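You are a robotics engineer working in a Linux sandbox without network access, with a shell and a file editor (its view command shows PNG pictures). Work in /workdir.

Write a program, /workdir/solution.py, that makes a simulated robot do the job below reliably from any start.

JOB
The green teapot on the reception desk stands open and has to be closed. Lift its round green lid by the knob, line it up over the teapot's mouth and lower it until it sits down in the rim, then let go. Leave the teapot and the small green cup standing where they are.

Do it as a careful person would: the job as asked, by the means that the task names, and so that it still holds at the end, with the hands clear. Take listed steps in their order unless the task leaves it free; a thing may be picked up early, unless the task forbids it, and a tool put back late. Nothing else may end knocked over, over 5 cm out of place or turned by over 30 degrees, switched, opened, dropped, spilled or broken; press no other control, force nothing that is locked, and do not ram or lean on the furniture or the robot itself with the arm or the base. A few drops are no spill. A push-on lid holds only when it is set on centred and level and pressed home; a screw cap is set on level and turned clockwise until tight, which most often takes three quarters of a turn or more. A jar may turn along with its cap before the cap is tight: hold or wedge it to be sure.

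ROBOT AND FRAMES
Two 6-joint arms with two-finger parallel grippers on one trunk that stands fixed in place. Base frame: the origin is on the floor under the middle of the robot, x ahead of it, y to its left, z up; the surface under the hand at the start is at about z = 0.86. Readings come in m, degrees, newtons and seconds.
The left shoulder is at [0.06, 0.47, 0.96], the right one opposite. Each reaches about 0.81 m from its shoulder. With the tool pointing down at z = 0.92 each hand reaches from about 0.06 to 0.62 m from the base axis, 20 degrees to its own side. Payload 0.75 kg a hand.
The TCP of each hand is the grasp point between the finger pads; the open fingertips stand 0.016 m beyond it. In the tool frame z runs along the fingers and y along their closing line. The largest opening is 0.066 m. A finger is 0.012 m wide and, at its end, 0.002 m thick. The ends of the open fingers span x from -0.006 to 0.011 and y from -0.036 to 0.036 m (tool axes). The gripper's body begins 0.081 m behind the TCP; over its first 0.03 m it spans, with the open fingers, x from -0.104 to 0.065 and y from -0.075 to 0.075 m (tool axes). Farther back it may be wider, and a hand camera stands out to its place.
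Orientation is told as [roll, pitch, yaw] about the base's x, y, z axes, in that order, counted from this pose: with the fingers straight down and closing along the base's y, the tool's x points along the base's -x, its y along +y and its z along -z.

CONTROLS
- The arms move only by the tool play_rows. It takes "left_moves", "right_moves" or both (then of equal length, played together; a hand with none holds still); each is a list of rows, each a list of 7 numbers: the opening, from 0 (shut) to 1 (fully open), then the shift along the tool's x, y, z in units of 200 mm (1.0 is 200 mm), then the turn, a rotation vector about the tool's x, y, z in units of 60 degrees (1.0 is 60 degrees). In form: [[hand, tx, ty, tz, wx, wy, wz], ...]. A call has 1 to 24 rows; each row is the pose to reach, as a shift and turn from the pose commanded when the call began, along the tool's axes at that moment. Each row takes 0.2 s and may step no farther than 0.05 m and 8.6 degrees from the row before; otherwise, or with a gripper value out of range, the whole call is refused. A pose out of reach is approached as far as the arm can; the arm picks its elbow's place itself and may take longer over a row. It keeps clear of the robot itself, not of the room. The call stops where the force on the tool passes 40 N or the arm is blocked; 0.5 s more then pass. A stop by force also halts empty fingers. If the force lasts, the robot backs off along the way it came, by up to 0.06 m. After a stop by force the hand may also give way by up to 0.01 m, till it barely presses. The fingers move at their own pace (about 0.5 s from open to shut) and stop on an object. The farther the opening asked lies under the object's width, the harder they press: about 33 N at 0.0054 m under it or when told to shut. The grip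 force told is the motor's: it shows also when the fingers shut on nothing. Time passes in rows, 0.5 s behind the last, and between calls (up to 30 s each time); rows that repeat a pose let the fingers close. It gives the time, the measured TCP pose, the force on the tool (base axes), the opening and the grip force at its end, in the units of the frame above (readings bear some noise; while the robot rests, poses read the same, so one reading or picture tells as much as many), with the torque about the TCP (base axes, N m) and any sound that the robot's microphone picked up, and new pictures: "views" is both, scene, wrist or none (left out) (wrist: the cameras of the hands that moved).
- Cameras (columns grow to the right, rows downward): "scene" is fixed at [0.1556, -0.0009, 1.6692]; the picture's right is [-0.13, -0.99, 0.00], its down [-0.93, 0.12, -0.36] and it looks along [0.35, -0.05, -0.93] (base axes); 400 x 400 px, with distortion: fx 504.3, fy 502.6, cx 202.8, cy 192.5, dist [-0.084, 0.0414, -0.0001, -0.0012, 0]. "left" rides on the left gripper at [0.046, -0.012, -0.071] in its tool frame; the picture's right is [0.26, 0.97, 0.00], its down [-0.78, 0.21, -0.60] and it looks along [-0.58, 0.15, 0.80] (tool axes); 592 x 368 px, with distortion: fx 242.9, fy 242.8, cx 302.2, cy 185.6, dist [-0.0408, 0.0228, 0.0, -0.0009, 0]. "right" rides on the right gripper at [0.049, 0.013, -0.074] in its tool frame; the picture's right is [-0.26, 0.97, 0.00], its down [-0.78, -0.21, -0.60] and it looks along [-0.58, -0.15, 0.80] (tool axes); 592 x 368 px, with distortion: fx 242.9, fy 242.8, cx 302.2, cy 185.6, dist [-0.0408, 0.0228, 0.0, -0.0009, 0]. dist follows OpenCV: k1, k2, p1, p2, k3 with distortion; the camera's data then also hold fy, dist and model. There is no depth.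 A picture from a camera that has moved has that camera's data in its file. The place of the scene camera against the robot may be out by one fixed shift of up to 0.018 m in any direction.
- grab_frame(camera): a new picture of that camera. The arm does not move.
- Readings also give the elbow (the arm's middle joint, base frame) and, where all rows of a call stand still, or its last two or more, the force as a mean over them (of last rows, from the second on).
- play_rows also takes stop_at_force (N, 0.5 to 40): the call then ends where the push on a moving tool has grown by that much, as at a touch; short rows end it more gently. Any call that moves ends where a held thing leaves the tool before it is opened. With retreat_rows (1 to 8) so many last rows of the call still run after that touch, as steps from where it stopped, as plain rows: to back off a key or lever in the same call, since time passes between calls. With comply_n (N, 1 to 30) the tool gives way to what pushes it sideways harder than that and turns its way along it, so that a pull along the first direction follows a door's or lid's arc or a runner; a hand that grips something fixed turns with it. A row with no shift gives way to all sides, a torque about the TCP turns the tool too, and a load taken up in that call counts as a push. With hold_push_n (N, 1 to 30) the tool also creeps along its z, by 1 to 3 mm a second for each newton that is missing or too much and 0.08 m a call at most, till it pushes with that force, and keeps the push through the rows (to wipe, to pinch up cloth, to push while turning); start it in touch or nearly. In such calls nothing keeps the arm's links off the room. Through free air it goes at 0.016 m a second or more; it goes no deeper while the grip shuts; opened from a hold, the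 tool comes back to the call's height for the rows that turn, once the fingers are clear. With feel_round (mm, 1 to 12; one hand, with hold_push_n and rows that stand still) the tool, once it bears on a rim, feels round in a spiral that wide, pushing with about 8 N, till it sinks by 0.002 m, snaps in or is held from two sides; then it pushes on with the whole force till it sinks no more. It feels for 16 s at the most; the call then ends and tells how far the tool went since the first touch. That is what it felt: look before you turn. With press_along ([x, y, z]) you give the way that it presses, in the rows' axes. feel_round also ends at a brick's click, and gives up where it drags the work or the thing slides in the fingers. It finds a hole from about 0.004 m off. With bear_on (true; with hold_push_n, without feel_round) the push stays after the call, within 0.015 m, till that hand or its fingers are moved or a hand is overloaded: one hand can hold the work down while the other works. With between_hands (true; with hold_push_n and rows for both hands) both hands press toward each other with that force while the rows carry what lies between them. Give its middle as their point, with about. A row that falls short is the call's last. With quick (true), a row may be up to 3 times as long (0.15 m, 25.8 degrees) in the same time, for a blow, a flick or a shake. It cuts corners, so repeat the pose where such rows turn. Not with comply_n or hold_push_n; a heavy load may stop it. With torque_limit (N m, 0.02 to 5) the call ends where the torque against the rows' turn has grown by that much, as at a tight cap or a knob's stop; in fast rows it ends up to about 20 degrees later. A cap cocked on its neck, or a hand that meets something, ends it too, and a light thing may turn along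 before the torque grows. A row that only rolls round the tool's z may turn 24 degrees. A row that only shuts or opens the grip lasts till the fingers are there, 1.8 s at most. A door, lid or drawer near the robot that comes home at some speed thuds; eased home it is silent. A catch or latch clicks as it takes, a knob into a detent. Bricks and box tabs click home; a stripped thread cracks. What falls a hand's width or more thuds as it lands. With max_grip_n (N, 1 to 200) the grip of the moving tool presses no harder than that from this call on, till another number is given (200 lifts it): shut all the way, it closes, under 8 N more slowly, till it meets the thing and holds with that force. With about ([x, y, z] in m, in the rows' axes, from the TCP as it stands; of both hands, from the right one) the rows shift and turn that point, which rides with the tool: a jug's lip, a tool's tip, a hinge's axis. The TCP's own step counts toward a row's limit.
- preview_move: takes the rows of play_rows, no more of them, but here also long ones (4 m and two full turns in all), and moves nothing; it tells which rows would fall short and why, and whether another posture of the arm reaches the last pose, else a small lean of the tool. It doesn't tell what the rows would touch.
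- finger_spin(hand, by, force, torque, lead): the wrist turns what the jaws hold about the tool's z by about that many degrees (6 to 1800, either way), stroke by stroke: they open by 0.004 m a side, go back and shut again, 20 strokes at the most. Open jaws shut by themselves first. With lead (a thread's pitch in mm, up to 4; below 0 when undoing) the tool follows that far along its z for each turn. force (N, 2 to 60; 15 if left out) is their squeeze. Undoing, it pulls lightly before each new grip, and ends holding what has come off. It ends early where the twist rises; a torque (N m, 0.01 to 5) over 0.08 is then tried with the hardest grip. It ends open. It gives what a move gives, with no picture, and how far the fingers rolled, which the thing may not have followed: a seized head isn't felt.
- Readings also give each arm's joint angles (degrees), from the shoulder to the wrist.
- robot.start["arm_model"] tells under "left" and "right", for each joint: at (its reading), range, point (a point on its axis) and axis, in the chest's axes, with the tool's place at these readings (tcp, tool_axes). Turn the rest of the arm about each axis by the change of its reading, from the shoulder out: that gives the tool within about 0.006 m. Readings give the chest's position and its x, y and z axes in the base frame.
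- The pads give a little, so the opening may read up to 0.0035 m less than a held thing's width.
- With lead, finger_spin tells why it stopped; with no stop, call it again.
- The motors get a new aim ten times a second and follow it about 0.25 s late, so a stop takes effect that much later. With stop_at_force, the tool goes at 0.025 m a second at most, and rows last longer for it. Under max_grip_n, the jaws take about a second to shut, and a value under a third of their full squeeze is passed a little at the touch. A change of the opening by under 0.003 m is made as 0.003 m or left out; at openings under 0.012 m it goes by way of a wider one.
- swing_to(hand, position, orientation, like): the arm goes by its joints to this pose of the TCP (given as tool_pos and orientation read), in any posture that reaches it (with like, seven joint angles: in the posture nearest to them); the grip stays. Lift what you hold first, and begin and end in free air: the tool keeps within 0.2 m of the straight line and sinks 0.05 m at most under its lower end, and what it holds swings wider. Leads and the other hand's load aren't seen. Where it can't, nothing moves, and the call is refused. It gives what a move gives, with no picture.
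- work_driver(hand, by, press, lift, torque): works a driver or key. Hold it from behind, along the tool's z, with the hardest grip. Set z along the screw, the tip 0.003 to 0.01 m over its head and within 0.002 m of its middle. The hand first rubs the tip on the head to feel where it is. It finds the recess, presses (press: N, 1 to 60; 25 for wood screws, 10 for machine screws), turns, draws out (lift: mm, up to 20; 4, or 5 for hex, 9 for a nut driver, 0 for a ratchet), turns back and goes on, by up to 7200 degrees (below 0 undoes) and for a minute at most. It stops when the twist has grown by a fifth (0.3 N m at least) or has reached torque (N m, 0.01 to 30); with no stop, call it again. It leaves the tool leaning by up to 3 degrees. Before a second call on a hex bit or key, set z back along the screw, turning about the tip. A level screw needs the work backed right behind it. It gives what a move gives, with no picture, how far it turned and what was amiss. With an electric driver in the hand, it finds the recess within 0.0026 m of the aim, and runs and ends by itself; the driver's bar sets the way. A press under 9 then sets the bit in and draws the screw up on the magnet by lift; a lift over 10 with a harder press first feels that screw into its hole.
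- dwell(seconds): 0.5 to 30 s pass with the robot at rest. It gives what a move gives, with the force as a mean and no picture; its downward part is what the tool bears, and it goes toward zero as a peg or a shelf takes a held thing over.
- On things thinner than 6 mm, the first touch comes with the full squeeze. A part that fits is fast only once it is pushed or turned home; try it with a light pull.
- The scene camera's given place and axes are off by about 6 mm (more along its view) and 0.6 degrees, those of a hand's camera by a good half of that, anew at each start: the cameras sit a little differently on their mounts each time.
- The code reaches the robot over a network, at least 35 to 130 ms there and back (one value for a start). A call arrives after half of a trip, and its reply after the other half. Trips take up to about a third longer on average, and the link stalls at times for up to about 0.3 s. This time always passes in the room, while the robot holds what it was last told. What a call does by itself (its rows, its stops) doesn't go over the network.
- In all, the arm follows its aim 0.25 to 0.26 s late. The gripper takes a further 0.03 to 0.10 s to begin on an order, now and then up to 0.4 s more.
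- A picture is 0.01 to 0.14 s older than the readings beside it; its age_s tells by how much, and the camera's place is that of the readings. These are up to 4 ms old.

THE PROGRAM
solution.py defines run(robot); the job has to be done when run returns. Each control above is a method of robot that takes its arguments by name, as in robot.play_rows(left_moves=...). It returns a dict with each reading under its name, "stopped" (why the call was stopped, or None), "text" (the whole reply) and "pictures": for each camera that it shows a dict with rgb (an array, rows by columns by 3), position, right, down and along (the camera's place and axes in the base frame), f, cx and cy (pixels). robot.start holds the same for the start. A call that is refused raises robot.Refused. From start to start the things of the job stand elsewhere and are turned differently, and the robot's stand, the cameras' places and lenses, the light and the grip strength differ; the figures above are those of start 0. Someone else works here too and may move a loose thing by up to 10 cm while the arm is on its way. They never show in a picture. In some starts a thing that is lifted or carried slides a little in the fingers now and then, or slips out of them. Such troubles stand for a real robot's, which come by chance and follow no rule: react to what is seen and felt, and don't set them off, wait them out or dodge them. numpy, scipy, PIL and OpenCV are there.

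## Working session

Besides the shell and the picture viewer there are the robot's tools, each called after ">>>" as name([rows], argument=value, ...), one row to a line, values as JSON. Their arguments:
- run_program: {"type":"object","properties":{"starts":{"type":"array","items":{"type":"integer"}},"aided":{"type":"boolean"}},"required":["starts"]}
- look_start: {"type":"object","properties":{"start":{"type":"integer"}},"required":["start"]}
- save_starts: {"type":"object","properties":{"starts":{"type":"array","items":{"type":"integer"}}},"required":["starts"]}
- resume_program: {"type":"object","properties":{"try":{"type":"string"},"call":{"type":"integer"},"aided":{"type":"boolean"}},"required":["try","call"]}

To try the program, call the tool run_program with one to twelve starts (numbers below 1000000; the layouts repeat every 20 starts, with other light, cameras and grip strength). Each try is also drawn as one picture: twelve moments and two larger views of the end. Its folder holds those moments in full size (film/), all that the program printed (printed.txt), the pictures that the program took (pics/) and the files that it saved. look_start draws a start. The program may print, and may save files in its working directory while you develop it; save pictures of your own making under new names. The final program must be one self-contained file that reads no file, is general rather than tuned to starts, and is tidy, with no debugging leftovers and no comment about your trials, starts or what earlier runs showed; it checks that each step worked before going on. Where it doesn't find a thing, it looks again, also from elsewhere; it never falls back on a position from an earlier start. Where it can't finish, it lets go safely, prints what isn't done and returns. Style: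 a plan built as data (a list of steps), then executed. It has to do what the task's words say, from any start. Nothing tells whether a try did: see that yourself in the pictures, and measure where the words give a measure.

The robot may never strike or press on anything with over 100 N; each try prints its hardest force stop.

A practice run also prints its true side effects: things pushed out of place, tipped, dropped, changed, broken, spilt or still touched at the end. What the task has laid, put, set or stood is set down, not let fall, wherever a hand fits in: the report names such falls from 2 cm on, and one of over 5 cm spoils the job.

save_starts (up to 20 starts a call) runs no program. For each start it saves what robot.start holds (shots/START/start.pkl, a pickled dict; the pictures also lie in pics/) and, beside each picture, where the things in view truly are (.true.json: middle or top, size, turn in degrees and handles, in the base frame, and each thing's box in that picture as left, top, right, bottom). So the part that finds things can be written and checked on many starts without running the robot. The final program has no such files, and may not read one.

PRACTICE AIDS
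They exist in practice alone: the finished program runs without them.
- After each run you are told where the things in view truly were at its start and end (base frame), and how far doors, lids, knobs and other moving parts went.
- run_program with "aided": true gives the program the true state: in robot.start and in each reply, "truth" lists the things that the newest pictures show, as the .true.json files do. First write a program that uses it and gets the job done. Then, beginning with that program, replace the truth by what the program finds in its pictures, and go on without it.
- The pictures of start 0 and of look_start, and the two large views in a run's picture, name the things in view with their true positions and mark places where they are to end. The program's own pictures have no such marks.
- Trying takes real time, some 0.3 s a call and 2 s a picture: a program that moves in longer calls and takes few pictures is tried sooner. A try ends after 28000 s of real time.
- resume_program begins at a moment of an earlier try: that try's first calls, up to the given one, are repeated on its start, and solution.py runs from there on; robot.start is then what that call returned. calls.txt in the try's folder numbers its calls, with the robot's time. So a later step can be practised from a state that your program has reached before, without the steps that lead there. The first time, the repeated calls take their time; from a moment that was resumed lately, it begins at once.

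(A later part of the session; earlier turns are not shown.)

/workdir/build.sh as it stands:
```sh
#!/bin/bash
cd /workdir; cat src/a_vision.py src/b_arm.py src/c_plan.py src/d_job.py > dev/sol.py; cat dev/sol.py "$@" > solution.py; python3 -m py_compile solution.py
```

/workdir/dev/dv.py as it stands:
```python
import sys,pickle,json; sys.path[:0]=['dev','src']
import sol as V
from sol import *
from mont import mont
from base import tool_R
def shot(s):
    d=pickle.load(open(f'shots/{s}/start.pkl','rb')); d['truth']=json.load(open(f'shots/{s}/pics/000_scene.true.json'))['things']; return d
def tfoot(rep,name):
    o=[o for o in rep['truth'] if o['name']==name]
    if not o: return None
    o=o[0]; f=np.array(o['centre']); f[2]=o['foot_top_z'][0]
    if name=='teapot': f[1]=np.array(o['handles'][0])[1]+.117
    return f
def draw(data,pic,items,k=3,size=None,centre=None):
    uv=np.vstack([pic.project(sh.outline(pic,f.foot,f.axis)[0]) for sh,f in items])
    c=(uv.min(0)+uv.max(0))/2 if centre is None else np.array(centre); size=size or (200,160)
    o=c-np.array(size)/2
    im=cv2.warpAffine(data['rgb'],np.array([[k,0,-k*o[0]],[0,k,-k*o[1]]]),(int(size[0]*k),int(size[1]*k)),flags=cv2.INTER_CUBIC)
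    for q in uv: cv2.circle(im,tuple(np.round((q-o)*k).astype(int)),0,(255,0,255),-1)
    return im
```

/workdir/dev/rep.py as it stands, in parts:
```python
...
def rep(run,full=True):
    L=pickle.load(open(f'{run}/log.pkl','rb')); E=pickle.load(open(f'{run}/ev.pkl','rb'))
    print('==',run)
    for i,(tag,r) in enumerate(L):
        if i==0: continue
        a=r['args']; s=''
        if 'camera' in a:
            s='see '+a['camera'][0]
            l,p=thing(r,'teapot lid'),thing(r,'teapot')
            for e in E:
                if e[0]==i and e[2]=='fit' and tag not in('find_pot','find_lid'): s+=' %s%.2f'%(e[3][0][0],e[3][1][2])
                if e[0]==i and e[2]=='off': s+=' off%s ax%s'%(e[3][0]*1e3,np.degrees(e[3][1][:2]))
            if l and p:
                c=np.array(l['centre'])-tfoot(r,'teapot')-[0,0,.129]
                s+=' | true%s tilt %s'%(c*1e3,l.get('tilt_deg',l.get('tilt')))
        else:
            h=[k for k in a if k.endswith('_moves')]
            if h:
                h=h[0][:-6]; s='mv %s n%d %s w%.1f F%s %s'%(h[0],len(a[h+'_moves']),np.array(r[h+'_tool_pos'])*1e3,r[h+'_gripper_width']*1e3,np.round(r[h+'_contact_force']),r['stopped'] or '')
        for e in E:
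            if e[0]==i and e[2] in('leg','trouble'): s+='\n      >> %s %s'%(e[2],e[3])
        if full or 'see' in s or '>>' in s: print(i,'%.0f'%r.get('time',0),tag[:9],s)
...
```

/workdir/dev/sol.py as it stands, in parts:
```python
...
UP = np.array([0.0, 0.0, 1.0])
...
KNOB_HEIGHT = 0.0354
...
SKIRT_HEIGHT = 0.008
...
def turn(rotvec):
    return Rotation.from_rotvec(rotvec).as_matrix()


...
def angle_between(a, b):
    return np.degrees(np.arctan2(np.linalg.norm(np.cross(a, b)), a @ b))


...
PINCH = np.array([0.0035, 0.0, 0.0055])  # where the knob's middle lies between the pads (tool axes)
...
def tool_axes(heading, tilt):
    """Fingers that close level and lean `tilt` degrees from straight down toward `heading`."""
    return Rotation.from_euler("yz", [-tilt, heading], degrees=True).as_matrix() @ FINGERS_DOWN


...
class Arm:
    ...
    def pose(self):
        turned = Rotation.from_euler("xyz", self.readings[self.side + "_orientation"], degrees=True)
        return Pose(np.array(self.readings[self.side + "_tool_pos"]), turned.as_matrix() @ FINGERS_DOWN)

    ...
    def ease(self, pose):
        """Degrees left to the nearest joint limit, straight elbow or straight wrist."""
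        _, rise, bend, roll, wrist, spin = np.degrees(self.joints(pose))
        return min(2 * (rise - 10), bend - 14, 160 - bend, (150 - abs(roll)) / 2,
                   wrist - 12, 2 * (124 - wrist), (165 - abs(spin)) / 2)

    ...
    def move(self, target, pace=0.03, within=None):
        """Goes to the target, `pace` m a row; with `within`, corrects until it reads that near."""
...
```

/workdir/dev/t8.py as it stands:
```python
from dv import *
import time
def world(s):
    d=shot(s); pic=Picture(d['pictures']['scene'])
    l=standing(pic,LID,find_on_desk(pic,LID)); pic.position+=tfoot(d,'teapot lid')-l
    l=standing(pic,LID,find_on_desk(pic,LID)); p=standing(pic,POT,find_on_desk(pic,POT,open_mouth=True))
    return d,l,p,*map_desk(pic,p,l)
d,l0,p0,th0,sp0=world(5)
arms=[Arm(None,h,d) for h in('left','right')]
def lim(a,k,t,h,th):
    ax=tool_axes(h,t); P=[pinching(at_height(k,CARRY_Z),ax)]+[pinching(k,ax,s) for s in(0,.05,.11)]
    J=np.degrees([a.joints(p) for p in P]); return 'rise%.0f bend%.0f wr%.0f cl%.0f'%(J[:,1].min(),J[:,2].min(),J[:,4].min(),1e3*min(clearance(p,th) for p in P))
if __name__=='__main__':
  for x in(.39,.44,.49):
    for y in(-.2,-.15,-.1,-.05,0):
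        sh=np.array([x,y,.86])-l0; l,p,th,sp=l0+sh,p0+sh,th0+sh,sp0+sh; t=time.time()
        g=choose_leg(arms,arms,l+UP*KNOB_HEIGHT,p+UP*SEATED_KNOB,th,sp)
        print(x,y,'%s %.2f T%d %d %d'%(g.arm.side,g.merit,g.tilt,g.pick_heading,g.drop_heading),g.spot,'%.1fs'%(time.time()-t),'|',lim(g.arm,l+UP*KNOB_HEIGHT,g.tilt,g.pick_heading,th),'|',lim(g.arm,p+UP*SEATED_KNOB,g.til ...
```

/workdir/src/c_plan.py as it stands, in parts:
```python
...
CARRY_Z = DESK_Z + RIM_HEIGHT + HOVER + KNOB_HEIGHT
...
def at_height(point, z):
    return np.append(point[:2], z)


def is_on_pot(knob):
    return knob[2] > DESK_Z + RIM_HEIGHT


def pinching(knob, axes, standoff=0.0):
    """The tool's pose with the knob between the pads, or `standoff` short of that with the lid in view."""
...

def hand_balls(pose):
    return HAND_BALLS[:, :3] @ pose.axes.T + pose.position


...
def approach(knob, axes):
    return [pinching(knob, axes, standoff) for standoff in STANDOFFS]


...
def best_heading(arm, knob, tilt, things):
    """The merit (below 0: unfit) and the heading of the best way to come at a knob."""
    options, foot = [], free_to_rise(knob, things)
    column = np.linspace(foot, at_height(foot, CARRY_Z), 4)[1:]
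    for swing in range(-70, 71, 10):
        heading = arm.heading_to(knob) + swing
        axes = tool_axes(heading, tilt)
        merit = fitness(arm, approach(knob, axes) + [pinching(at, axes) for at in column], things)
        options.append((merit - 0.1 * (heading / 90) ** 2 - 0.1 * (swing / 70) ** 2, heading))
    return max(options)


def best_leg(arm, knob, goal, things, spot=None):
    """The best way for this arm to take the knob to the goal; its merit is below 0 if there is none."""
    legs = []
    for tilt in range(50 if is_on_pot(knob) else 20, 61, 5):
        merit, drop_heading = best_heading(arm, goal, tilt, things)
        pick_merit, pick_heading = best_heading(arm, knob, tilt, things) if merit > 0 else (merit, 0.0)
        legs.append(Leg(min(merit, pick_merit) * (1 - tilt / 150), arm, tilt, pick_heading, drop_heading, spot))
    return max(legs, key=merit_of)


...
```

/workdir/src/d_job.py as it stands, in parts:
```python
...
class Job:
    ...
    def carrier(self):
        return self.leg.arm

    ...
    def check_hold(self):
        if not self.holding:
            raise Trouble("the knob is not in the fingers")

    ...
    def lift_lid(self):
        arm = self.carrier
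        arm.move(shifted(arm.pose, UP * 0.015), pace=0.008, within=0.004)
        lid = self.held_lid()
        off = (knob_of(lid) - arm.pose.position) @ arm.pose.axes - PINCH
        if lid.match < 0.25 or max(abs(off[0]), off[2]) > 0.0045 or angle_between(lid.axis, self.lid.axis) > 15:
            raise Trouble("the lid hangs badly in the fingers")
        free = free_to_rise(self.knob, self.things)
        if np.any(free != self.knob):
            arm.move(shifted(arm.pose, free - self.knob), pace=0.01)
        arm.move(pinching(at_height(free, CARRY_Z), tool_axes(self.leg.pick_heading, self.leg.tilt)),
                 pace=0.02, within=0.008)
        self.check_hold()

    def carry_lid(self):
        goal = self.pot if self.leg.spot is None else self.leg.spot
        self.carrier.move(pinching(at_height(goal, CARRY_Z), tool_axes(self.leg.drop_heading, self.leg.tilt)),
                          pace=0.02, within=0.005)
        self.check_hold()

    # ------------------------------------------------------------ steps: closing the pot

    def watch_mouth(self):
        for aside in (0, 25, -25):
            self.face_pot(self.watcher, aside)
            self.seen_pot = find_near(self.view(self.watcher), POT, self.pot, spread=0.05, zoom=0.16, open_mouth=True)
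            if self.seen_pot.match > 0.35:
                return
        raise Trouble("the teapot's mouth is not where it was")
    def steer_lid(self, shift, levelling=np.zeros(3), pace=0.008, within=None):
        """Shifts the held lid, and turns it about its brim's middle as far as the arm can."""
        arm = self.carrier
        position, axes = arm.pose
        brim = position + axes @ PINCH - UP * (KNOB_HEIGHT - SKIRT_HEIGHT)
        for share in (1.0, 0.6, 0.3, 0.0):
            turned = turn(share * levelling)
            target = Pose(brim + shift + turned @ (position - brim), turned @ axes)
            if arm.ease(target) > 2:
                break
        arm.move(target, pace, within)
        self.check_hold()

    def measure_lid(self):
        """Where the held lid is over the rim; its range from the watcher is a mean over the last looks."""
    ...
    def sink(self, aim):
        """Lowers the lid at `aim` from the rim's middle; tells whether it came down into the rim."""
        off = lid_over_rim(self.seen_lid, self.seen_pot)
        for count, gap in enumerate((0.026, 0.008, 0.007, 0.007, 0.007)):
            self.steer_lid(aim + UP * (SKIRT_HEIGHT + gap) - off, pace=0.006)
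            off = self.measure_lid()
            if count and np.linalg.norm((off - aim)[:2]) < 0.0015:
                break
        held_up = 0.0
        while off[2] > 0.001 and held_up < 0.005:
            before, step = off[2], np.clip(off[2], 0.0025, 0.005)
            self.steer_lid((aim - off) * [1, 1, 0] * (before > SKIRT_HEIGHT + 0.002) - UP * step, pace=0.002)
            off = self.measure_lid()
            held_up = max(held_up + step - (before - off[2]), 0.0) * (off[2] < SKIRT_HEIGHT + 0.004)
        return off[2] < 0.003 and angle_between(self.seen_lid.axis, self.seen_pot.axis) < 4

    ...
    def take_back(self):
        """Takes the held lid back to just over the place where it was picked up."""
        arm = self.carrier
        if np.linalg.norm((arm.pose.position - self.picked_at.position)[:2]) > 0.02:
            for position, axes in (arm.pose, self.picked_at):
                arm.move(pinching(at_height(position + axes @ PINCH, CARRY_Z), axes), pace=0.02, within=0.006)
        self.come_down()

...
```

```bash
cd /workdir && python3 dev/rep.py f runs/013_start16 | cut -c1-170; python3 dev/rep.py s runs/013_start5 runs/013_start9 runs/013_start4 | grep -E "==|>>"
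```

```text
== runs/013_start16
1 3 clear_han mv l n11 [ 251.   310.2 1120.6] w66.1 F[ 6. -9.  8.] 
2 5 clear_han mv r n8 [ 248.8 -310.6 1122.3] w66.1 F[ 6.  9. 10.] 
3 0 find_pot see s | true[ -70. -200. -109.] tilt 0
4 0 find_lid see s | true[ -70. -200. -109.] tilt 0
5 0 choose_wa see s | true[ -70. -200. -109.] tilt 0
      >> leg ('right', 60, -12, 27, 0.17, None, array([0., 0.]))
6 9 look_at_l mv r n11 [ 377.4 -122.1 1044. ] w66.1 F[ -7. -16.  -5.] 
7 11 look_at_l mv r n6 [ 379.2 -123.8  966. ] w66.1 F[1. 3. 7.] 
8 0 look_at_l see r L0.79 | true[ -70. -200. -109.] tilt 0
      >> leg ('right', 25, 8, -3, 0.24, array([ 0.4, -0.1,  0.9]), array([16.,  5.]))
9 16 reach_kno mv r n9 [ 468.9 -141.4  961.1] w66.1 F[-14. -13.  -4.] 
10 0 reach_kno see r L1.00 | true[ -70. -200. -109.] tilt 0
11 18 reach_kno mv r n5 [ 482.7 -147.3  922.5] w66.1 F[4. 2. 6.] 
12 0 reach_kno see r L1.00 | true[ -70. -200. -109.] tilt 0
13 20 reach_kno mv r n6 [ 489.1 -145.8  906.3] w66.1 F[-11. -11.  -0.] 
14 0 reach_kno see r L0.97 | true[ -70. -200. -109.] tilt 0
15 21 grip_knob mv r n3 [ 490.  -144.8  906.4] w18.6 F[-13. -11.  -0.] 
16 23 lift_lid mv r n4 [ 489.4 -145.6  918.8] w18.6 F[ -1.  -1. -10.] 
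17 0 lift_lid see r L0.85 | true[ -71. -201.  -97.] tilt 0
18 25 lift_lid mv r n9 [ 487.4 -144.  1049.9] w18.6 F[-17. -15.  -8.] 
19 28 carry_lid mv r n8 [ 384.3 -119.3 1048.8] w18.6 F[12. 16.  3.] 
20 30 come_down mv r n11 [ 386.4 -117.2  926.1] w18.6 F[2. 2. 6.] 
21 32 set_down mv r n5 [ 385.8 -117.5  922.3] w18.2 F[1. 3. 6.] 
22 34 set_down mv r n5 [ 385.  -117.8  918.6] w18.2 F[1. 2. 6.] 
23 35 set_down mv r n5 [ 385.5 -117.4  914.3] w18.2 F[0. 3. 6.] 
24 37 set_down mv r n5 [ 385.3 -118.   909.9] w18.2 F[1. 2. 5.] 
25 38 set_down mv r n5 [ 385.1 -118.6  905.9] w18.6 F[2. 3. 5.] 
26 40 set_down mv r n5 [ 385.4 -118.4  905.8] w18.6 F[-2. -2. 10.] 
27 42 set_down mv r n5 [ 386.4 -117.1  905.4] w18.6 F[ 1.  4. 16.] 
28 44 let_go mv r n3 [ 386.4 -116.8  905.7] w66.1 F[3. 4. 2.] 
29 46 let_go mv r n5 [ 383.2 -118.7  920.9] w66.1 F[ 1. -1. -9.] 
30 49 let_go mv r n11 [ 354.1 -116.4 1016. ] w66.1 F[ 0. -1. -9.] 
31 50 clear_han mv r n3 [ 353.8 -117.2 1044.5] w66.1 F[ 1. -1. -8.] 
32 53 clear_han mv r n10 [ 249.8 -313.3 1121.2] w66.1 F[7. 9. 6.] 
33 0 find_pot see s | true[-173. -174. -109.] tilt 0
34 0 find_lid see s | true[-173. -174. -109.] tilt 0
35 0 choose_wa see s | true[-173. -174. -109.] tilt 0
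      >> leg ('left', 60, -21, 1, 0.26, None, array([16.,  5.]))
36 57 look_at_l mv l n16 [ 293.2  -78.5 1043.5] w66.1 F[-2.  6.  1.] 
37 59 look_at_l mv l n6 [296.5 -77.8 966.9] w66.1 F[ 1. -6.  6.] 
38 0 look_at_l see l L0.79 | true[-173. -174. -109.] tilt 0
      >> leg ('left', 55, -31, -11, 0.11, None, array([ 15., -17.]))
39 61 reach_kno mv l n7 [ 347.1 -108.2  946.4] w66.1 F[-8. 22. -0.] 
40 0 reach_kno see l L0.93 | true[-173. -174. -109.] tilt 0
41 63 reach_kno mv l n5 [ 366.  -121.9  920.3] w66.1 F[-1.  0.  5.] 
42 0 reach_kno see l L0.91 | true[-173. -174. -109.] tilt 0
43 65 reach_kno mv l n6 [ 376.7 -131.4  907.7] w66.1 F[-9. 22.  3.] 
44 0 reach_kno see l L0.79 | true[-173. -174. -109.] tilt 0
45 66 reach_kno mv l n3 [ 376.3 -129.   904.8] w66.1 F[-1.  2.  4.] 
46 0 reach_kno see l L0.65 | true[-173. -174. -109.] tilt 0
47 68 grip_knob mv l n3 [ 376.1 -128.8  904.3] w18.2 F[ 2. -7.  5.] 
48 70 lift_lid mv l n4 [ 376.9 -130.   917.1] w18.2 F[-0.  0. -8.] 
49 0 lift_lid see l L0.78 | true[-171. -174.  -96.] tilt 0
50 72 lift_lid mv l n9 [ 375.  -131.  1050.2] w18.2 F[-9. 30. -9.] 
51 76 carry_lid mv l n15 [ 559.2   39.9 1051.4] w18.2 F[-9. 10. -2.] 
52 80 watch_mou mv r n15 [ 528.  -102.8 1018.7] w66.1 F[-24. -12.  -6.] 
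53 0 watch_mou see r P0.78 | true[ 7. -3. 38.] tilt 2
54 0 line_up see r P0.71 L0.58 off[ 6.2 -1.1 37.4] ax[ 1.  -4.2] | true[ 7. -3. 38.] tilt 2
55 82 line_up mv l n4 [ 551.2   43.4 1051.2] w18.2 F[ 18. -23.   3.] 
56 0 line_up see r P0.68 L0.61 off[-1.1 -1.5 37.7] ax[-0.1  0.8] | true[-1. -1. 38.] tilt 2
57 83 seat_lid mv l n3 [ 551.9   45.4 1046.9] w18.2 F[ 17. -23.   2.] 
58 0 seat_lid see r P0.71 L0.75 off[-0.2  1.2 32.6] ax[ 0.5 -0.3] | true[ 0.  1. 33.] tilt 2
59 85 seat_lid mv l n5 [ 553.3   44.2 1032.1] w18.2 F[ 3. -4.  7.] 
60 0 seat_lid see r P0.58 L0.66 off[ 1.2  0.3 18. ] ax[0.7 1. ] | true[ 2.  0. 19.] tilt 2
61 86 seat_lid mv l n5 [ 551.7   44.1 1025.9] w18.2 F[ 4. -5.  6.] 
62 0 seat_lid see r P0.55 D0.39 off[-0.4  0.3 12.4] ax[0.8 2.4] | true[ 0.  0. 13.] tilt 2
63 88 seat_lid mv l n5 [ 552.    43.6 1021.8] w18.2 F[ 3. -4.  6.] 
64 0 seat_lid see r P0.53 D0.62 off[-0.4 -0.7  8.6] ax[0.7 3.6] | true[1. 0. 9.] tilt 2
65 90 seat_lid mv l n5 [ 552.2   43.3 1017.4] w18.2 F[ 3. -4.  6.] 
66 0 seat_lid see r P0.53 D0.69 off[ 0.2 -1.6  4.2] ax[0.5 4.3] | true[1. 0. 4.] tilt 2
67 92 seat_lid mv l n5 [ 552.1   43.  1014.5] w18.2 F[ 3. -6.  7.] 
68 0 seat_lid see r P0.54 D0.66 off[-0.1 -2.1  1.6] ax[0.4 4.5] | true[ 1. -1.  1.] tilt 2
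69 93 seat_lid mv l n4 [ 552.2   42.3 1013.8] w18.2 F[ 6. -9. 10.] 
70 0 seat_lid see r P0.55 D0.61 off[ 0.2 -2.8  1. ] ax[0.  4.2] | true[ 1. -1.  1.] tilt 2
71 96 seat_lid mv l n9 [ 550.6   42.4 1037. ] w18.2 F[ -2.   2. -11.] 
72 97 seat_lid mv l n4 [ 552.    43.2 1044.9] w18.2 F[ -1.   1. -11.] 
73 99 seat_lid mv r n3 [ 531.9  -84.1 1016.2] w66.1 F[-24. -14.  -9.] 
74 0 seat_lid see r P0.77 | true[ 1. -1. 31.] tilt 1
75 0 seat_lid see r P0.73 L0.72 off[ 0.5  0.2 30.6] ax[-0.1  0.8] | true[ 1. -1. 31.] tilt 1
76 100 seat_lid mv l n3 [ 553.    41.6 1051.7] w18.2 F[-16.  22.  -6.] 
77 0 seat_lid see r P0.71 L0.68 off[ 1.7 -1.5 37.7] ax[-0.8  0.3] | true[ 2. -3. 38.] tilt 2
78 102 seat_lid mv l n6 [ 550.4   40.  1027.3] w18.2 F[ 3. -4.  6.] 
79 0 seat_lid see r P0.56 L0.70 off[-0.7 -3.7 13.6] ax[-0.4  1. ] | true[-1. -4. 14.] tilt 1
80 104 seat_lid mv l n5 [ 549.7   40.2 1022.6] w18.2 F[ 4. -4.  6.] 
81 0 seat_lid see r P0.55 D0.53 off[-1.7 -3.2  9.8] ax[-0.5  2.3] | true[-2. -3.  9.] tilt 1
82 106 seat_lid mv l n5 [ 549.2   40.4 1017.8] w18.2 F[ 2. -2.  6.] 
83 0 seat_lid see r P0.55 D0.64 off[-2.5 -3.5  4.9] ax[-0.2  3. ] | true[-2. -3.  5.] tilt 1
84 108 seat_lid mv l n5 [ 550.4   40.7 1013.6] w18.2 F[ 2. -3.  7.] 
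85 0 seat_lid see r P0.57 D0.61 off[-1.4 -3.5  1. ] ax[-0.  3.] | true[-1. -2.  0.] tilt 1
86 109 seat_lid mv l n4 [ 550.7   40.5 1013.2] w18.2 F[ 3. -5. 10.] 
87 0 seat_lid see r P0.58 D0.63 off[-1.2 -3.7  0.6] ax[0.3 2.9] | true[ 0. -2.  0.] tilt 1
88 111 let_go mv l n3 [ 549.8   40.  1007.6] w66.1 F[-2.  4.  3.] 
89 112 let_go mv l n4 [ 542.5   43.  1030.3] w66.1 F[ 16. -19.  -1.] 
90 115 let_go mv l n10 [ 483.3   55.1 1100.5] w66.1 F[ 14. -19.   4.] 
91 0 check_clo see r C0.71 D0.81 D0.83 D0.83 D0.82 off[-1.9 -0.9  0.2] ax[-1.3  2.2] | true[ 0. -3.  0.] tilt 0
92 116 check_clo mv r n3 [ 532.3  -83.2 1044.6] w66.1 F[-28. -17. -11.] 
93 120 check_clo mv r n16 [ 243.2 -313.2 1122.4] w66.1 F[9. 6. 7.] 
94 123 check_clo mv l n11 [ 467.1  127.4 1008.4] w66.1 F[-16.  11.  -6.] 
95 0 check_clo see l C0.63 D0.56 D0.59 D0.60 D0.64 off[-1.5 -2.5  0.8] ax[ 1.4 -1.1] | true[ 0. -3.  0.] tilt 0
96 125 clear_han mv l n4 [ 466.5  127.5 1043.5] w66.1 F[ -2.   0. -10.] 
97 128 clear_han mv l n12 [ 247.1  310.  1122.5] w66.1 F[10. -6.  8.] 
== runs/013_start5
      >> leg ('right', 60, -14, 26, 0.07, None, array([0., 0.]))
      >> leg ('right', 25, 8, -2, 0.26, array([ 0.4, -0.1,  0.9]), array([-4., 17.]))
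      >> leg ('left', 60, -21, 1, 0.24, None, array([-4., 17.]))
      >> leg ('left', 55, -29, -7, 0.16, None, array([29., 22.]))
      >> trouble the lid is not where it was
      >> leg ('left', 60, -41, -7, 0.09, None, array([29., 22.]))
      >> leg ('left', 60, -42, -7, 0.11, None, array([23., 24.]))
== runs/013_start9
      >> leg ('right', 60, -14, 39, 0.1, array([0.4, 0.1, 0.9]), array([0., 0.]))
      >> leg ('right', 60, -15, 25, 0.17, None, array([  0., -20.]))
== runs/013_start4
      >> leg ('right', 60, -12, 21, 0.24, array([0.4, 0.1, 0.9]), array([0., 0.]))
      >> leg ('right', 60, -14, 26, 0.12, None, array([  5., -13.]))
```

View /workdir/runs/013_start16/film.png

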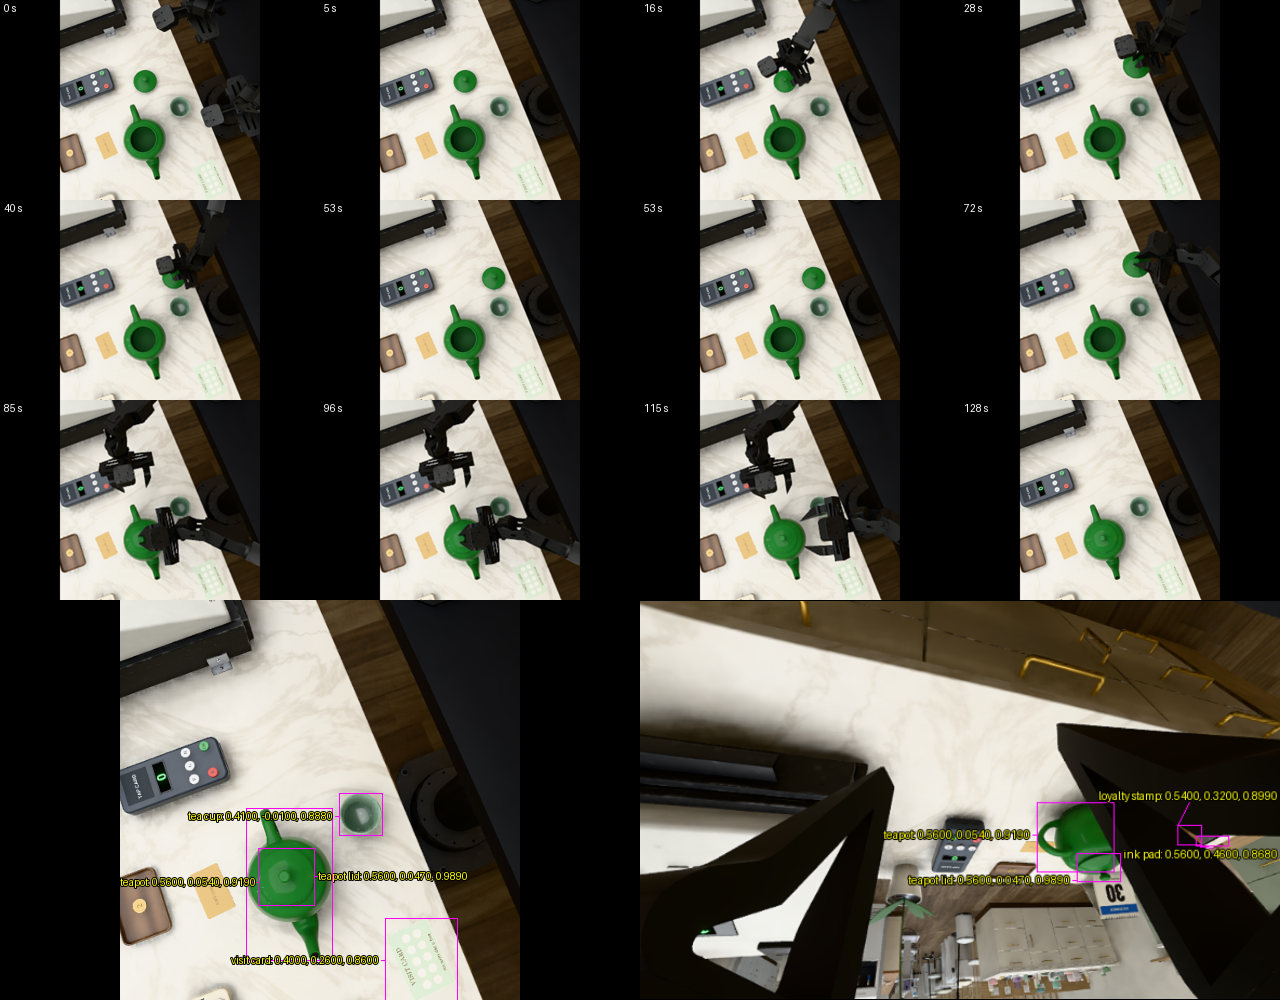

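```bash
cd /workdir && python3 - <<'E'
p='src/c_plan.py'; s=open(p).read()
s=s.replace('''def hand_balls(pose):''','''def carrying(arm, knob, axes):
    """The pose that holds the knob there; at the end of the arm's reach, the fingers lean on a little."""
    poses = []
    for lean in np.radians([0, 2, 4]):
        poses.append(pinching(knob, axes @ turn([0.0, -lean, 0.0])))
        if arm.ease(poses[-1]) > 11:
            break
    return max(poses, key=arm.ease)


def hand_balls(pose):''')
s=s.replace("approach(knob, axes) + [pinching(at, axes) for at in column]","approach(knob, axes) + [carrying(arm, at, axes) for at in column]")
s=s.replace("for tilt in range(50 if is_on_pot(knob) else 20, 61, 5):","for tilt in range(51 if is_on_pot(knob) else 21, 62, 5):")
open(p,'w').write(s)
p='src/d_job.py'; s=open(p).read()
s=s.replace("arm.move(pinching(at_height(free, CARRY_Z), tool_axes(self.leg.pick_heading, self.leg.tilt)),","arm.move(carrying(arm, at_height(free, CARRY_Z), tool_axes(self.leg.pick_heading, self.leg.tilt)),")
old=s[s.index("    def carry_lid(self):"):s.index("    # ------------------------------------------------------------ steps: closing")]
new='''    def carry_lid(self):
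        arm, goal = self.carrier, self.pot if self.leg.spot is None else self.leg.spot
        arm.move(carrying(arm, at_height(goal, CARRY_Z), tool_axes(self.leg.drop_heading, self.leg.tilt)),
                 pace=0.02, within=0.005)
        self.check_hold()

'''
s=s.replace(old,new)
old=s[s.index("        position, axes = arm.pose\n        brim ="):s.index("            if arm.ease(target) > 2:")]
new='''        position, axes = arm.pose
        stem = UP * (KNOB_HEIGHT - SKIRT_HEIGHT)
        brim = position + axes @ PINCH - stem
        for share in (1.0, 0.6, 0.3, 0.0):
            turned = turn(share * levelling)
            target = carrying(arm, brim + shift + turned @ stem, turned @ axes)
'''
s=s.replace(old,new)
s=s.replace("arm.move(pinching(at_height(position + axes @ PINCH, CARRY_Z), axes), pace=0.02, within=0.006)","arm.move(carrying(arm, at_height(position + axes @ PINCH, CARRY_Z), axes), pace=0.02, within=0.006)")
s=s.replace("return off[2] < 0.003 and angle_between(self.seen_lid.axis, self.seen_pot.axis) < 4","return off[2] < 0.003 and angle_between(self.seen_lid.axis, self.seen_pot.axis) < 6")
open(p,'w').write(s)
E
cat > dev/h_lean.py <<'E'

def _hook(job,tag):
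    if tag=='seat_lid':
        job.steer_lid(np.zeros(3),-job.carrier.pose.axes[:,1]*np.radians(4.5)); job.measure_lid()
E
bash build.sh; python3 dev/t8.py | cut -c1-60; bash build.sh dev/spy.py dev/h_lean.py
```

```text
0.39 -0.2 right 0.55 T36 -10 49 None 0.4s | rise67 bend86 wr
0.39 -0.15 right 0.39 T46 4 42 None 0.4s | rise64 bend90 wr4
0.39 -0.1 left 0.38 T51 -29 -2 None 0.4s | rise35 bend39 wr3
0.39 -0.05 left 0.57 T51 -17 1 None 0.3s | rise40 bend50 wr4
0.39 0 left 0.71 T36 -14 -3 None 0.3s | rise46 bend49 wr48 c
0.44 -0.2 right 0.43 T46 -14 26 None 0.4s | rise60 bend84 wr
0.44 -0.15 right 0.31 T56 -9 29 None 0.4s | rise54 bend82 wr
0.44 -0.1 left 0.21 T51 -36 1 None 0.4s | rise33 bend33 wr30
0.44 -0.05 left 0.45 T56 -13 5 None 0.3s | rise35 bend43 wr4
0.44 0 left 0.61 T46 -11 9 None 0.3s | rise42 bend49 wr46 cl
0.49 -0.2 right 0.31 T56 -7 23 None 0.4s | rise56 bend86 wr4
0.49 -0.15 right 0.11 T61 -13 26 None 0.3s | rise47 bend75 w
0.49 -0.1 left 0.11 T51 -42 3 None 0.3s | rise28 bend16 wr27
0.49 -0.05 left 0.35 T56 -20 7 None 0.3s | rise33 bend38 wr3
0.49 0 left 0.52 T56 -7 12 None 0.3s | rise36 bend46 wr46 cl
```

>>> run_program(starts=[5,16,3], aided=true)

```text
start 5: the program ran to its end; ended at 100 s after 84 calls; force stops 0; side effects: none; picture: runs/014_start5/film.png
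truly, at the start (base frame, m): teapot lid middle [0.49, -0.15, 0.88], turned -90.0 degrees; teapot middle [0.56, 0.054, 0.919], turned -90.0 degrees; tea cup middle [0.41, -0.01, 0.888], turned -90.0 degrees; visit card middle [0.4, 0.26, 0.86], turned -87.0 degrees; card terminal cancel button middle [0.625, -0.174, 0.898], slid to -0.0 (shut 0.0, open 0.003); card terminal enter button middle [0.625, -0.226, 0.898], slid to -0.0 (shut 0.0, open 0.003); loyalty stamp middle [0.54, 0.32, 0.899], turned -90.0 degrees; card terminal lash key middle [0.66, -0.2, 0.898], slid to -0.0 (shut 0.0, open 0.003); card terminal facial key middle [0.66, -0.174, 0.898], slid to -0.0 (shut 0.0, open 0.003); card terminal nails key middle [0.66, -0.226, 0.898], slid to -0.0 (shut 0.0, open 0.003); visit card middle [0.4, 0.42, 0.86], turned -90.0 degrees; sample drawer middle [0.526, -0.1, 0.719], slid to 0.0 (shut 0.0, open 0.39)
truly, at the end (base frame, m): teapot lid middle [0.56, 0.053, 0.989], turned -137.0 degrees; teapot middle [0.56, 0.054, 0.919], turned -90.0 degrees; visit card middle [0.4, 0.26, 0.86], turned -87.0 degrees; visit card middle [0.4, 0.42, 0.86], turned -90.0 degrees; loyalty stamp middle [0.54, 0.32, 0.899], turned -90.0 degrees; tea cup middle [0.41, -0.01, 0.888], turned -90.0 degrees; ink pad middle [0.56, 0.46, 0.868], turned -90.0 degrees; card terminal enter button middle [0.625, -0.226, 0.898], slid to -0.0 (shut 0.0, open 0.003)
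truly, parts that move: card terminal cancel button slides from 0 (shut) to 3 (open) mm: -0 at the start, -0 to -0 on the way, -0 at the end; card terminal enter button slides from 0 (shut) to 3 (open) mm: -0 at the start, -0 to -0 on the way, -0 at the end; card terminal lash key slides from 0 (shut) to 3 (open) mm: -0 at the start, -0 to -0 on the way, -0 at the end; card terminal facial key slides from 0 (shut) to 3 (open) mm: -0 at the start, -0 to -0 on the way, -0 at the end; card terminal nails key slides from 0 (shut) to 3 (open) mm: -0 at the start, -0 to -0 on the way, -0 at the end; sample drawer slides from 0 (shut) to 390 (open) mm: 0 at the start, 0 to 0 on the way, 0 at the end; till one key slides from 0 (shut) to 2 (open) mm: -0 at the start, -0 to -0 on the way, -0 at the end; till five key slides from 0 (shut) to 2 (open) mm: -0 at the start, -0 to -0 on the way, -0 at the end
Could not bring the fingers round the knob: the lid is not where it was.
The lid sits in the teapot's rim.

start 16: the program ran to its end; ended at 150 s after 113 calls; force stops 1, the hardest at 40 N; side effects: none; picture: runs/014_start16/film.png
truly, at the start (base frame, m): teapot lid middle [0.49, -0.15, 0.88], turned -90.0 degrees; teapot middle [0.56, 0.054, 0.919], turned -90.0 degrees; tea cup middle [0.41, -0.01, 0.888], turned -90.0 degrees; visit card middle [0.4, 0.26, 0.86], turned -87.0 degrees; card terminal cancel button middle [0.625, -0.174, 0.898], slid to -0.0 (shut 0.0, open 0.003); card terminal enter button middle [0.625, -0.226, 0.898], slid to -0.0 (shut 0.0, open 0.003); card terminal facial key middle [0.66, -0.174, 0.898], slid to -0.0 (shut 0.0, open 0.003); card terminal lash key middle [0.66, -0.2, 0.898], slid to -0.0 (shut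 0.0, open 0.003); card terminal nails key middle [0.66, -0.226, 0.898], slid to -0.0 (shut 0.0, open 0.003); visit card middle [0.4, 0.42, 0.86], turned -90.0 degrees; sample drawer middle [0.526, -0.1, 0.719], slid to 0.0 (shut 0.0, open 0.39)
truly, at the end (base frame, m): teapot lid middle [0.562, 0.049, 0.989], turned -168.0 degrees; teapot middle [0.564, 0.054, 0.919], turned -76.0 degrees; visit card middle [0.4, 0.26, 0.86], turned -87.0 degrees; loyalty stamp middle [0.54, 0.32, 0.899], turned -90.0 degrees; tea cup middle [0.41, -0.01, 0.888], turned -90.0 degrees; ink pad middle [0.56, 0.46, 0.868], turned -90.0 degrees
truly, parts that move: card terminal cancel button slides from 0 (shut) to 3 (open) mm: -0 at the start, -0 to -0 on the way, -0 at the end; card terminal enter button slides from 0 (shut) to 3 (open) mm: -0 at the start, -0 to -0 on the way, -0 at the end; card terminal facial key slides from 0 (shut) to 3 (open) mm: -0 at the start, -0 to -0 on the way, -0 at the end; card terminal lash key slides from 0 (shut) to 3 (open) mm: -0 at the start, -0 to -0 on the way, -0 at the end; card terminal nails key slides from 0 (shut) to 3 (open) mm: -0 at the start, -0 to -0 on the way, -0 at the end; sample drawer slides from 0 (shut) to 390 (open) mm: 0 at the start, 0 to 0 on the way, 0 at the end; till one key slides from 0 (shut) to 2 (open) mm: -0 at the start, -0 to -0 on the way, -0 at the end; treatment timer start button slides from 0 (shut) to 3 (open) mm: -0 at the start, -0 to -0 on the way, -0 at the end
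Could not bring the fingers round the knob: the lid is not where it was.
Could not line the lid up over the mouth: the right arm did not get there: stopped in row 4 (right hand): the force on the tool passed its limit at 40 N (the readings are from after the stop); the commanded pose is now the measured one.
The lid sits in the teapot's rim.

start 3: the program ran to its end; ended at 92 s after 87 calls; force stops 0; side effects: none; picture: runs/014_start3/film.png
truly, at the start (base frame, m): teapot lid middle [0.44, -0.15, 0.88], turned -90.0 degrees; teapot middle [0.51, 0.054, 0.919], turned -90.0 degrees; tea cup middle [0.36, -0.01, 0.888], turned -90.0 degrees; visit card middle [0.35, 0.26, 0.86], turned -87.0 degrees; card terminal cancel button middle [0.575, -0.174, 0.898], slid to -0.0 (shut 0.0, open 0.003); card terminal enter button middle [0.575, -0.226, 0.898], slid to -0.0 (shut 0.0, open 0.003); card terminal facial key middle [0.61, -0.174, 0.898], slid to -0.0 (shut 0.0, open 0.003); card terminal lash key middle [0.61, -0.2, 0.898], slid to -0.0 (shut 0.0, open 0.003); card terminal nails key middle [0.61, -0.226, 0.898], slid to -0.0 (shut 0.0, open 0.003); sample drawer middle [0.476, -0.1, 0.719], slid to 0.0 (shut 0.0, open 0.39); card terminal middle [0.65, -0.2, 0.878], turned -90.0 degrees; visit card middle [0.35, 0.42, 0.86], turned -90.0 degrees; gift card middle [0.65, 0.02, 0.86], turned -85.0 degrees
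truly, at the end (base frame, m): teapot lid middle [0.509, 0.052, 0.989], turned -57.0 degrees; teapot middle [0.51, 0.054, 0.919], turned -90.0 degrees; visit card middle [0.35, 0.26, 0.86], turned -87.0 degrees; coin middle [0.496, -0.445, 0.884], turned -90.0 degrees; till one key middle [0.54, -0.545, 1.021], slid to -0.0 (shut 0.0, open 0.002); tea cup middle [0.36, -0.01, 0.888], turned -90.0 degrees; coin middle [0.496, -0.508, 0.884], turned -90.0 degrees; card terminal enter button middle [0.575, -0.226, 0.898], slid to -0.0 (shut 0.0, open 0.003); card terminal cancel button middle [0.575, -0.174, 0.898], slid to -0.0 (shut 0.0, open 0.003); till five key middle [0.563, -0.569, 1.028], slid to -0.0 (shut 0.0, open 0.002); coin middle [0.496, -0.57, 0.884], turned -90.0 degrees; card terminal nails key middle [0.61, -0.226, 0.898], slid to -0.0 (shut 0.0, open 0.003); card terminal lash key middle [0.61, -0.2, 0.898], slid to -0.0 (shut 0.0, open 0.003); card terminal facial key middle [0.61, -0.174, 0.898], slid to -0.0 (shut 0.0, open 0.003)
truly, parts that move: card terminal cancel button slides from 0 (shut) to 3 (open) mm: -0 at the start, -0 to -0 on the way, -0 at the end; card terminal enter button slides from 0 (shut) to 3 (open) mm: -0 at the start, -0 to -0 on the way, -0 at the end; card terminal facial key slides from 0 (shut) to 3 (open) mm: -0 at the start, -0 to -0 on the way, -0 at the end; card terminal lash key slides from 0 (shut) to 3 (open) mm: -0 at the start, -0 to -0 on the way, -0 at the end; card terminal nails key slides from 0 (shut) to 3 (open) mm: -0 at the start, -0 to -0 on the way, -0 at the end; sample drawer slides from 0 (shut) to 390 (open) mm: 0 at the start, 0 to 0 on the way, 0 at the end; till one key slides from 0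 (shut) to 2 (open) mm: -0 at the start, -0 to -0 on the way, -0 at the end; till cash drawer slides from 0 (shut) to 300 (open) mm: 0 at the start, 0 to 0 on the way, 0 at the end
Could not bring the fingers round the knob: the lid is not where it was.
The lid sits in the teapot's rim.
```

```bash
cd /workdir && sed -i "s/s+=' | true%s tilt %s'%(c\*1e3,l.get('tilt_deg',l.get('tilt')))/s+=' | true%s tilt %s'%(c*1e3,l.get('tilt_deg',l.get('tilt')))+''.join(' POT%s'%p[k] for k in p if ('yaw' in k or 'turn' in k) and abs(p[k]+90)>.5)/" dev/rep.py; python3 dev/rep.py f runs/014_start16 | cut -c1-150 | head -100
```

```text
== runs/014_start16
1 3 clear_han mv l n11 [ 251.   310.2 1120.6] w66.1 F[ 6. -9.  8.] 
2 5 clear_han mv r n8 [ 249.2 -310.8 1122.5] w66.1 F[ 6.  9. 10.] 
3 0 find_pot see s | true[ -70. -200. -109.] tilt 0
4 0 find_lid see s | true[ -70. -200. -109.] tilt 0
5 0 choose_wa see s | true[ -70. -200. -109.] tilt 0
      >> leg ('right', 61, -12, 27, 0.2, None, array([0., 0.]))
6 9 look_at_l mv r n11 [ 375.4 -121.6 1042.6] w66.1 F[ -6. -16.  -4.] 
7 11 look_at_l mv r n6 [ 378.  -124.   964.8] w66.1 F[1. 3. 7.] 
8 0 look_at_l see r L0.72 | true[ -70. -200. -109.] tilt 0
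      >> leg ('right', 56, -2, 37, 0.09, None, array([12.,  6.]))
9 13 reach_kno mv r n7 [ 438.2 -137.1  940.4] w66.1 F[1. 3. 5.] 
10 0 reach_kno see r L0.00 | true[ -25. -111. -109.] tilt 0
      >> trouble the lid is not where it was
11 15 free_hand mv r n4 [ 431.7 -136.2  962. ] w66.1 F[ 1. -2. -9.] 
12 18 free_hand mv r n10 [ 376.9 -134.2 1038.9] w66.1 F[ 1.  1. -8.] 
13 20 clear_han mv r n11 [ 250.  -314.2 1122.6] w66.1 F[ 0.  3. -9.] 
14 0 find_pot see s | true[ -25. -111. -109.] tilt 0
15 0 find_lid see s | true[ -25. -111. -109.] tilt 0
16 0 choose_wa see s | true[ -25. -111. -109.] tilt 0
      >> leg ('right', 56, 22, 37, 0.05, None, array([12.,  6.]))
17 25 look_at_l mv r n13 [ 443.   -81.1 1044.6] w66.1 F[-10. -15.  -5.] 
18 26 look_at_l mv r n6 [445.6 -84.6 973.9] w66.1 F[2. 2. 6.] 
19 0 look_at_l see r L0.90 | true[ -25. -111. -109.] tilt 0
      >> leg ('right', 56, 22, 37, 0.05, None, array([13.,  3.]))
20 29 reach_kno mv r n6 [485.9 -71.1 940.8] w66.1 F[0. 2. 6.] 
21 0 reach_kno see r L0.89 | true[ -25. -111. -109.] tilt 0
22 30 reach_kno mv r n5 [511.6 -57.2 920.1] w66.1 F[-11. -11.   4.] 
23 0 reach_kno see r L0.93 | true[ -25. -111. -109.] tilt 0
24 32 reach_kno mv r n6 [522.4 -53.4 902.7] w66.1 F[-13. -11.   5.] 
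25 0 reach_kno see r L0.71 | true[ -25. -111. -109.] tilt 0
26 34 grip_knob mv r n3 [522.6 -53.3 902.9] w18.6 F[-11. -14.   3.] 
27 36 lift_lid mv r n4 [523.3 -54.9 912.2] w18.6 F[ -0.  -1. -10.] 
28 0 lift_lid see r L0.70 | true[ -25. -113. -101.] tilt 1
29 38 lift_lid mv r n6 [490.6 -53.9 914.8] w18.6 F[12. 15. -7.] 
30 40 lift_lid mv r n9 [ 488.4  -54.2 1049.5] w18.6 F[ -1.  -1. -10.] 
31 43 carry_lid mv r n9 [ 557.6   59.6 1046.1] w18.6 F[-22. -26.  -8.] 
32 46 watch_mou mv l n13 [ 498.5  169.8 1017.2] w66.1 F[-17.   8.  -5.] 
33 0 watch_mou see l P0.72 | true[ 5.  7. 30.] tilt 1
34 0 line_up see l P0.65 L0.45 off[ 2.4  9.7 30.2] ax[ 1.2 -0.2] | true[ 5.  7. 30.] tilt 1
35 47 line_up mv r n4 [ 556.6   55.3 1050.4] w18.6 F[-20. -26.  -8.] stopped in row 4 (right hand): the force on the tool passed its limit at 40 N (th
      >> trouble the right arm did not get there: stopped in row 4 (right hand): the force on the tool passed its limit at 40 N (the readings are from
36 49 free_hand mv l n3 [ 495.   171.  1047.1] w66.1 F[-1.  1. -9.] 
37 52 free_hand mv l n12 [ 246.1  311.1 1122.8] w66.1 F[10. -7.  8.] 
38 53 free_hand mv r n3 [ 557.2   59.1 1028.4] w18.6 F[25. 30.  3.] 
39 54 free_hand mv r n4 [ 556.1   55.1 1053.1] w18.6 F[ 6.  8. -6.] 
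40 57 free_hand mv r n8 [ 522.7  -56.4 1048.8] w18.6 F[15. 17. -0.] 
41 59 free_hand mv r n11 [522.4 -56.2 924. ] w18.2 F[1. 2. 4.] 
42 61 free_hand mv r n5 [522.  -56.1 920.4] w18.2 F[2. 2. 5.] 
43 63 free_hand mv r n5 [522.4 -55.6 919.2] w18.2 F[-1. -0.  6.] 
44 64 free_hand mv r n5 [522.9 -54.9 919.3] w18.2 F[-4. -2.  8.] 
45 67 free_hand mv r n3 [523.3 -55.3 919.7] w66.1 F[-1. -2.  2.] 
46 68 free_hand mv r n4 [512.8 -56.7 933.9] w66.1 F[13. 13. -7.] 
47 71 free_hand mv r n10 [ 458.   -78.3 1004.8] w66.1 F[12. 14. -4.] 
48 72 clear_han mv r n4 [ 457.7  -79.  1044.8] w66.1 F[ 0. -1. -9.] 
49 76 clear_han mv r n13 [ 250.5 -312.4 1122.6] w66.1 F[ 0.  3. -9.] 
50 0 find_pot see s | true[ -36. -113. -109.] tilt 0 POT-74.0
51 0 find_lid see s | true[ -36. -113. -109.] tilt 0 POT-74.0
52 0 choose_wa see s | true[ -36. -113. -109.] tilt 0 POT-74.0
      >> leg ('right', 56, 72, 37, 0.08, None, array([13.,  3.]))
53 80 look_at_l mv r n13 [ 493.6 -138.7 1046.1] w66.1 F[-15.  -8.  -5.] 
54 82 look_at_l mv r n6 [ 494.4 -134.9  973.8] w66.1 F[4. 0. 6.] 
55 0 look_at_l see r L0.85 | true[ -36. -113. -109.] tilt 0 POT-74.0
      >> leg ('right', 61, 71, 26, 0.1, None, array([17., -7.]))
56 84 reach_kno mv r n6 [ 509.2 -105.   935. ] w66.1 F[3. 1. 6.] 
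57 0 reach_kno see r L0.62 | true[ -36. -113. -109.] tilt 0 POT-74.0
58 86 reach_kno mv r n5 [519.6 -77.2 911.7] w66.1 F[-13.  -9.   4.] 
59 0 reach_kno see r L0.55 | true[ -36. -113. -109.] tilt 0 POT-74.0
60 88 reach_kno mv r n6 [522.8 -60.6 897.1] w66.1 F[-15. -10.   3.] 
61 0 reach_kno see r L0.41 | true[ -36. -113. -109.] tilt 0 POT-74.0
62 90 grip_knob mv r n3 [522.7 -60.1 897. ] w18.2 F[-12.  -8.   4.] 
63 91 lift_lid mv r n4 [521.3 -60.3 906.8] w18.2 F[ -2.  -1. -10.] 
64 0 lift_lid see r L0.50 | true[ -36. -113. -100.] tilt 1 POT-74.0
65 92 lift_lid mv r n4 [507.2 -65.1 905.7] w18.2 F[15.  8. -9.] 
66 95 lift_lid mv r n10 [ 504.8  -65.4 1053.3] w18.2 F[ -2.   1. -10.] 
67 99 carry_lid mv r n16 [ 563.2   53.3 1046.9] w18.2 F[-18. -27.  -6.] 
68 102 watch_mou mv l n14 [ 527.6  172.1 1012.2] w66.1 F[-21.   8.  -6.] 
69 0 watch_mou see l P0.73 | true[11. -8. 32.] tilt 1 POT-74.0
70 0 line_up see l P0.66 L0.60 off[ 7.7 -1.  32.4] ax[0.5 0.8] | true[11. -8. 32.] tilt 1 POT-74.0
71 104 line_up mv r n4 [ 555.7   52.2 1053.2] w18.2 F[22. 30.  2.] 
72 0 line_up see l P0.66 L0.71 off[ 0.9 -1.1 38.6] ax[0.4 0.1] | true[ 4. -9. 39.] tilt 0 POT-74.0
73 106 seat_lid mv r n3 [ 553.2   51.3 1053.7] w18.2 F[18. 26.  1.] 
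74 0 seat_lid see l P0.65 L0.77 off[ 1.6 -1.7 40.2] ax[-4.  -1.7] | true[  4. -10.  40.] tilt 5 POT-74.0
75 107 seat_lid mv r n4 [ 551.3   53.3 1048.2] w18.2 F[-2. -2.  4.] 
76 0 seat_lid see l P0.65 L0.65 off[ 0.2  0.5 35.1] ax[-4.1 -2. ] | true[ 2. -8. 35.] tilt 5 POT-74.0
77 109 seat_lid mv r n6 [ 550.6   52.9 1030. ] w18.2 F[3. 4. 5.] 
78 0 seat_lid see l P0.56 L0.56 off[ 0.7  0.1 18. ] ax[-3.8 -1.8] | true[ 2. -9. 17.] tilt 5 POT-74.0
79 111 seat_lid mv r n5 [ 550.4   52.4 1024.7] w18.2 F[0. 1. 5.] 
80 0 seat_lid see l P0.56 D0.67 off[ 0.1 -0.9 13.7] ax[-3.8 -3.8] | true[ 2. -9. 12.] tilt 5 POT-74.0
81 113 seat_lid mv r n5 [ 550.7   53.4 1021.3] w18.2 F[2. 4. 5.] 
82 0 seat_lid see l P0.55 D0.68 off[-0.1  0.9 10.4] ax[-3.9 -4.8] | true[ 2. -8.  9.] tilt 5 POT-74.0
83 115 seat_lid mv r n5 [ 550.8   53.9 1018. ] w18.2 F[3. 5. 5.] 
84 0 seat_lid see l P0.54 D0.60 off[-0.2  1.7  7.3] ax[-4.3 -5. ] | true[ 2. -8.  6.] tilt 5 POT-74.0
85 116 seat_lid mv r n5 [ 550.2   55.  1016.1] w18.2 F[ 7. 13.  7.] 
86 0 seat_lid see l P0.55 D0.57 off[-0.4  2.8  5.6] ax[-4.5 -5.2] | true[ 2. -7.  4.] tilt 6 POT-74.0
87 119 seat_lid mv r n7 [ 551.9   51.7 1037.2] w18.2 F[-0. -0. -9.] 
88 120 seat_lid mv r n4 [ 549.6   55.7 1050.8] w18.2 F[ 8. 12. -5.] 
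89 121 seat_lid mv l n3 [ 526.5  171.2 1015.9] w66.1 F[ 1. -0. -9.] 
90 0 seat_lid see l P0.79 | true[-1. -2. 38.] tilt 4 POT-76.0
91 0 seat_lid see l P0.75 L0.65 off[-2.3  6.2 38.5] ax[-3.5 -2.1] | true[-1. -2. 38.] tilt 4 POT-76.0
```

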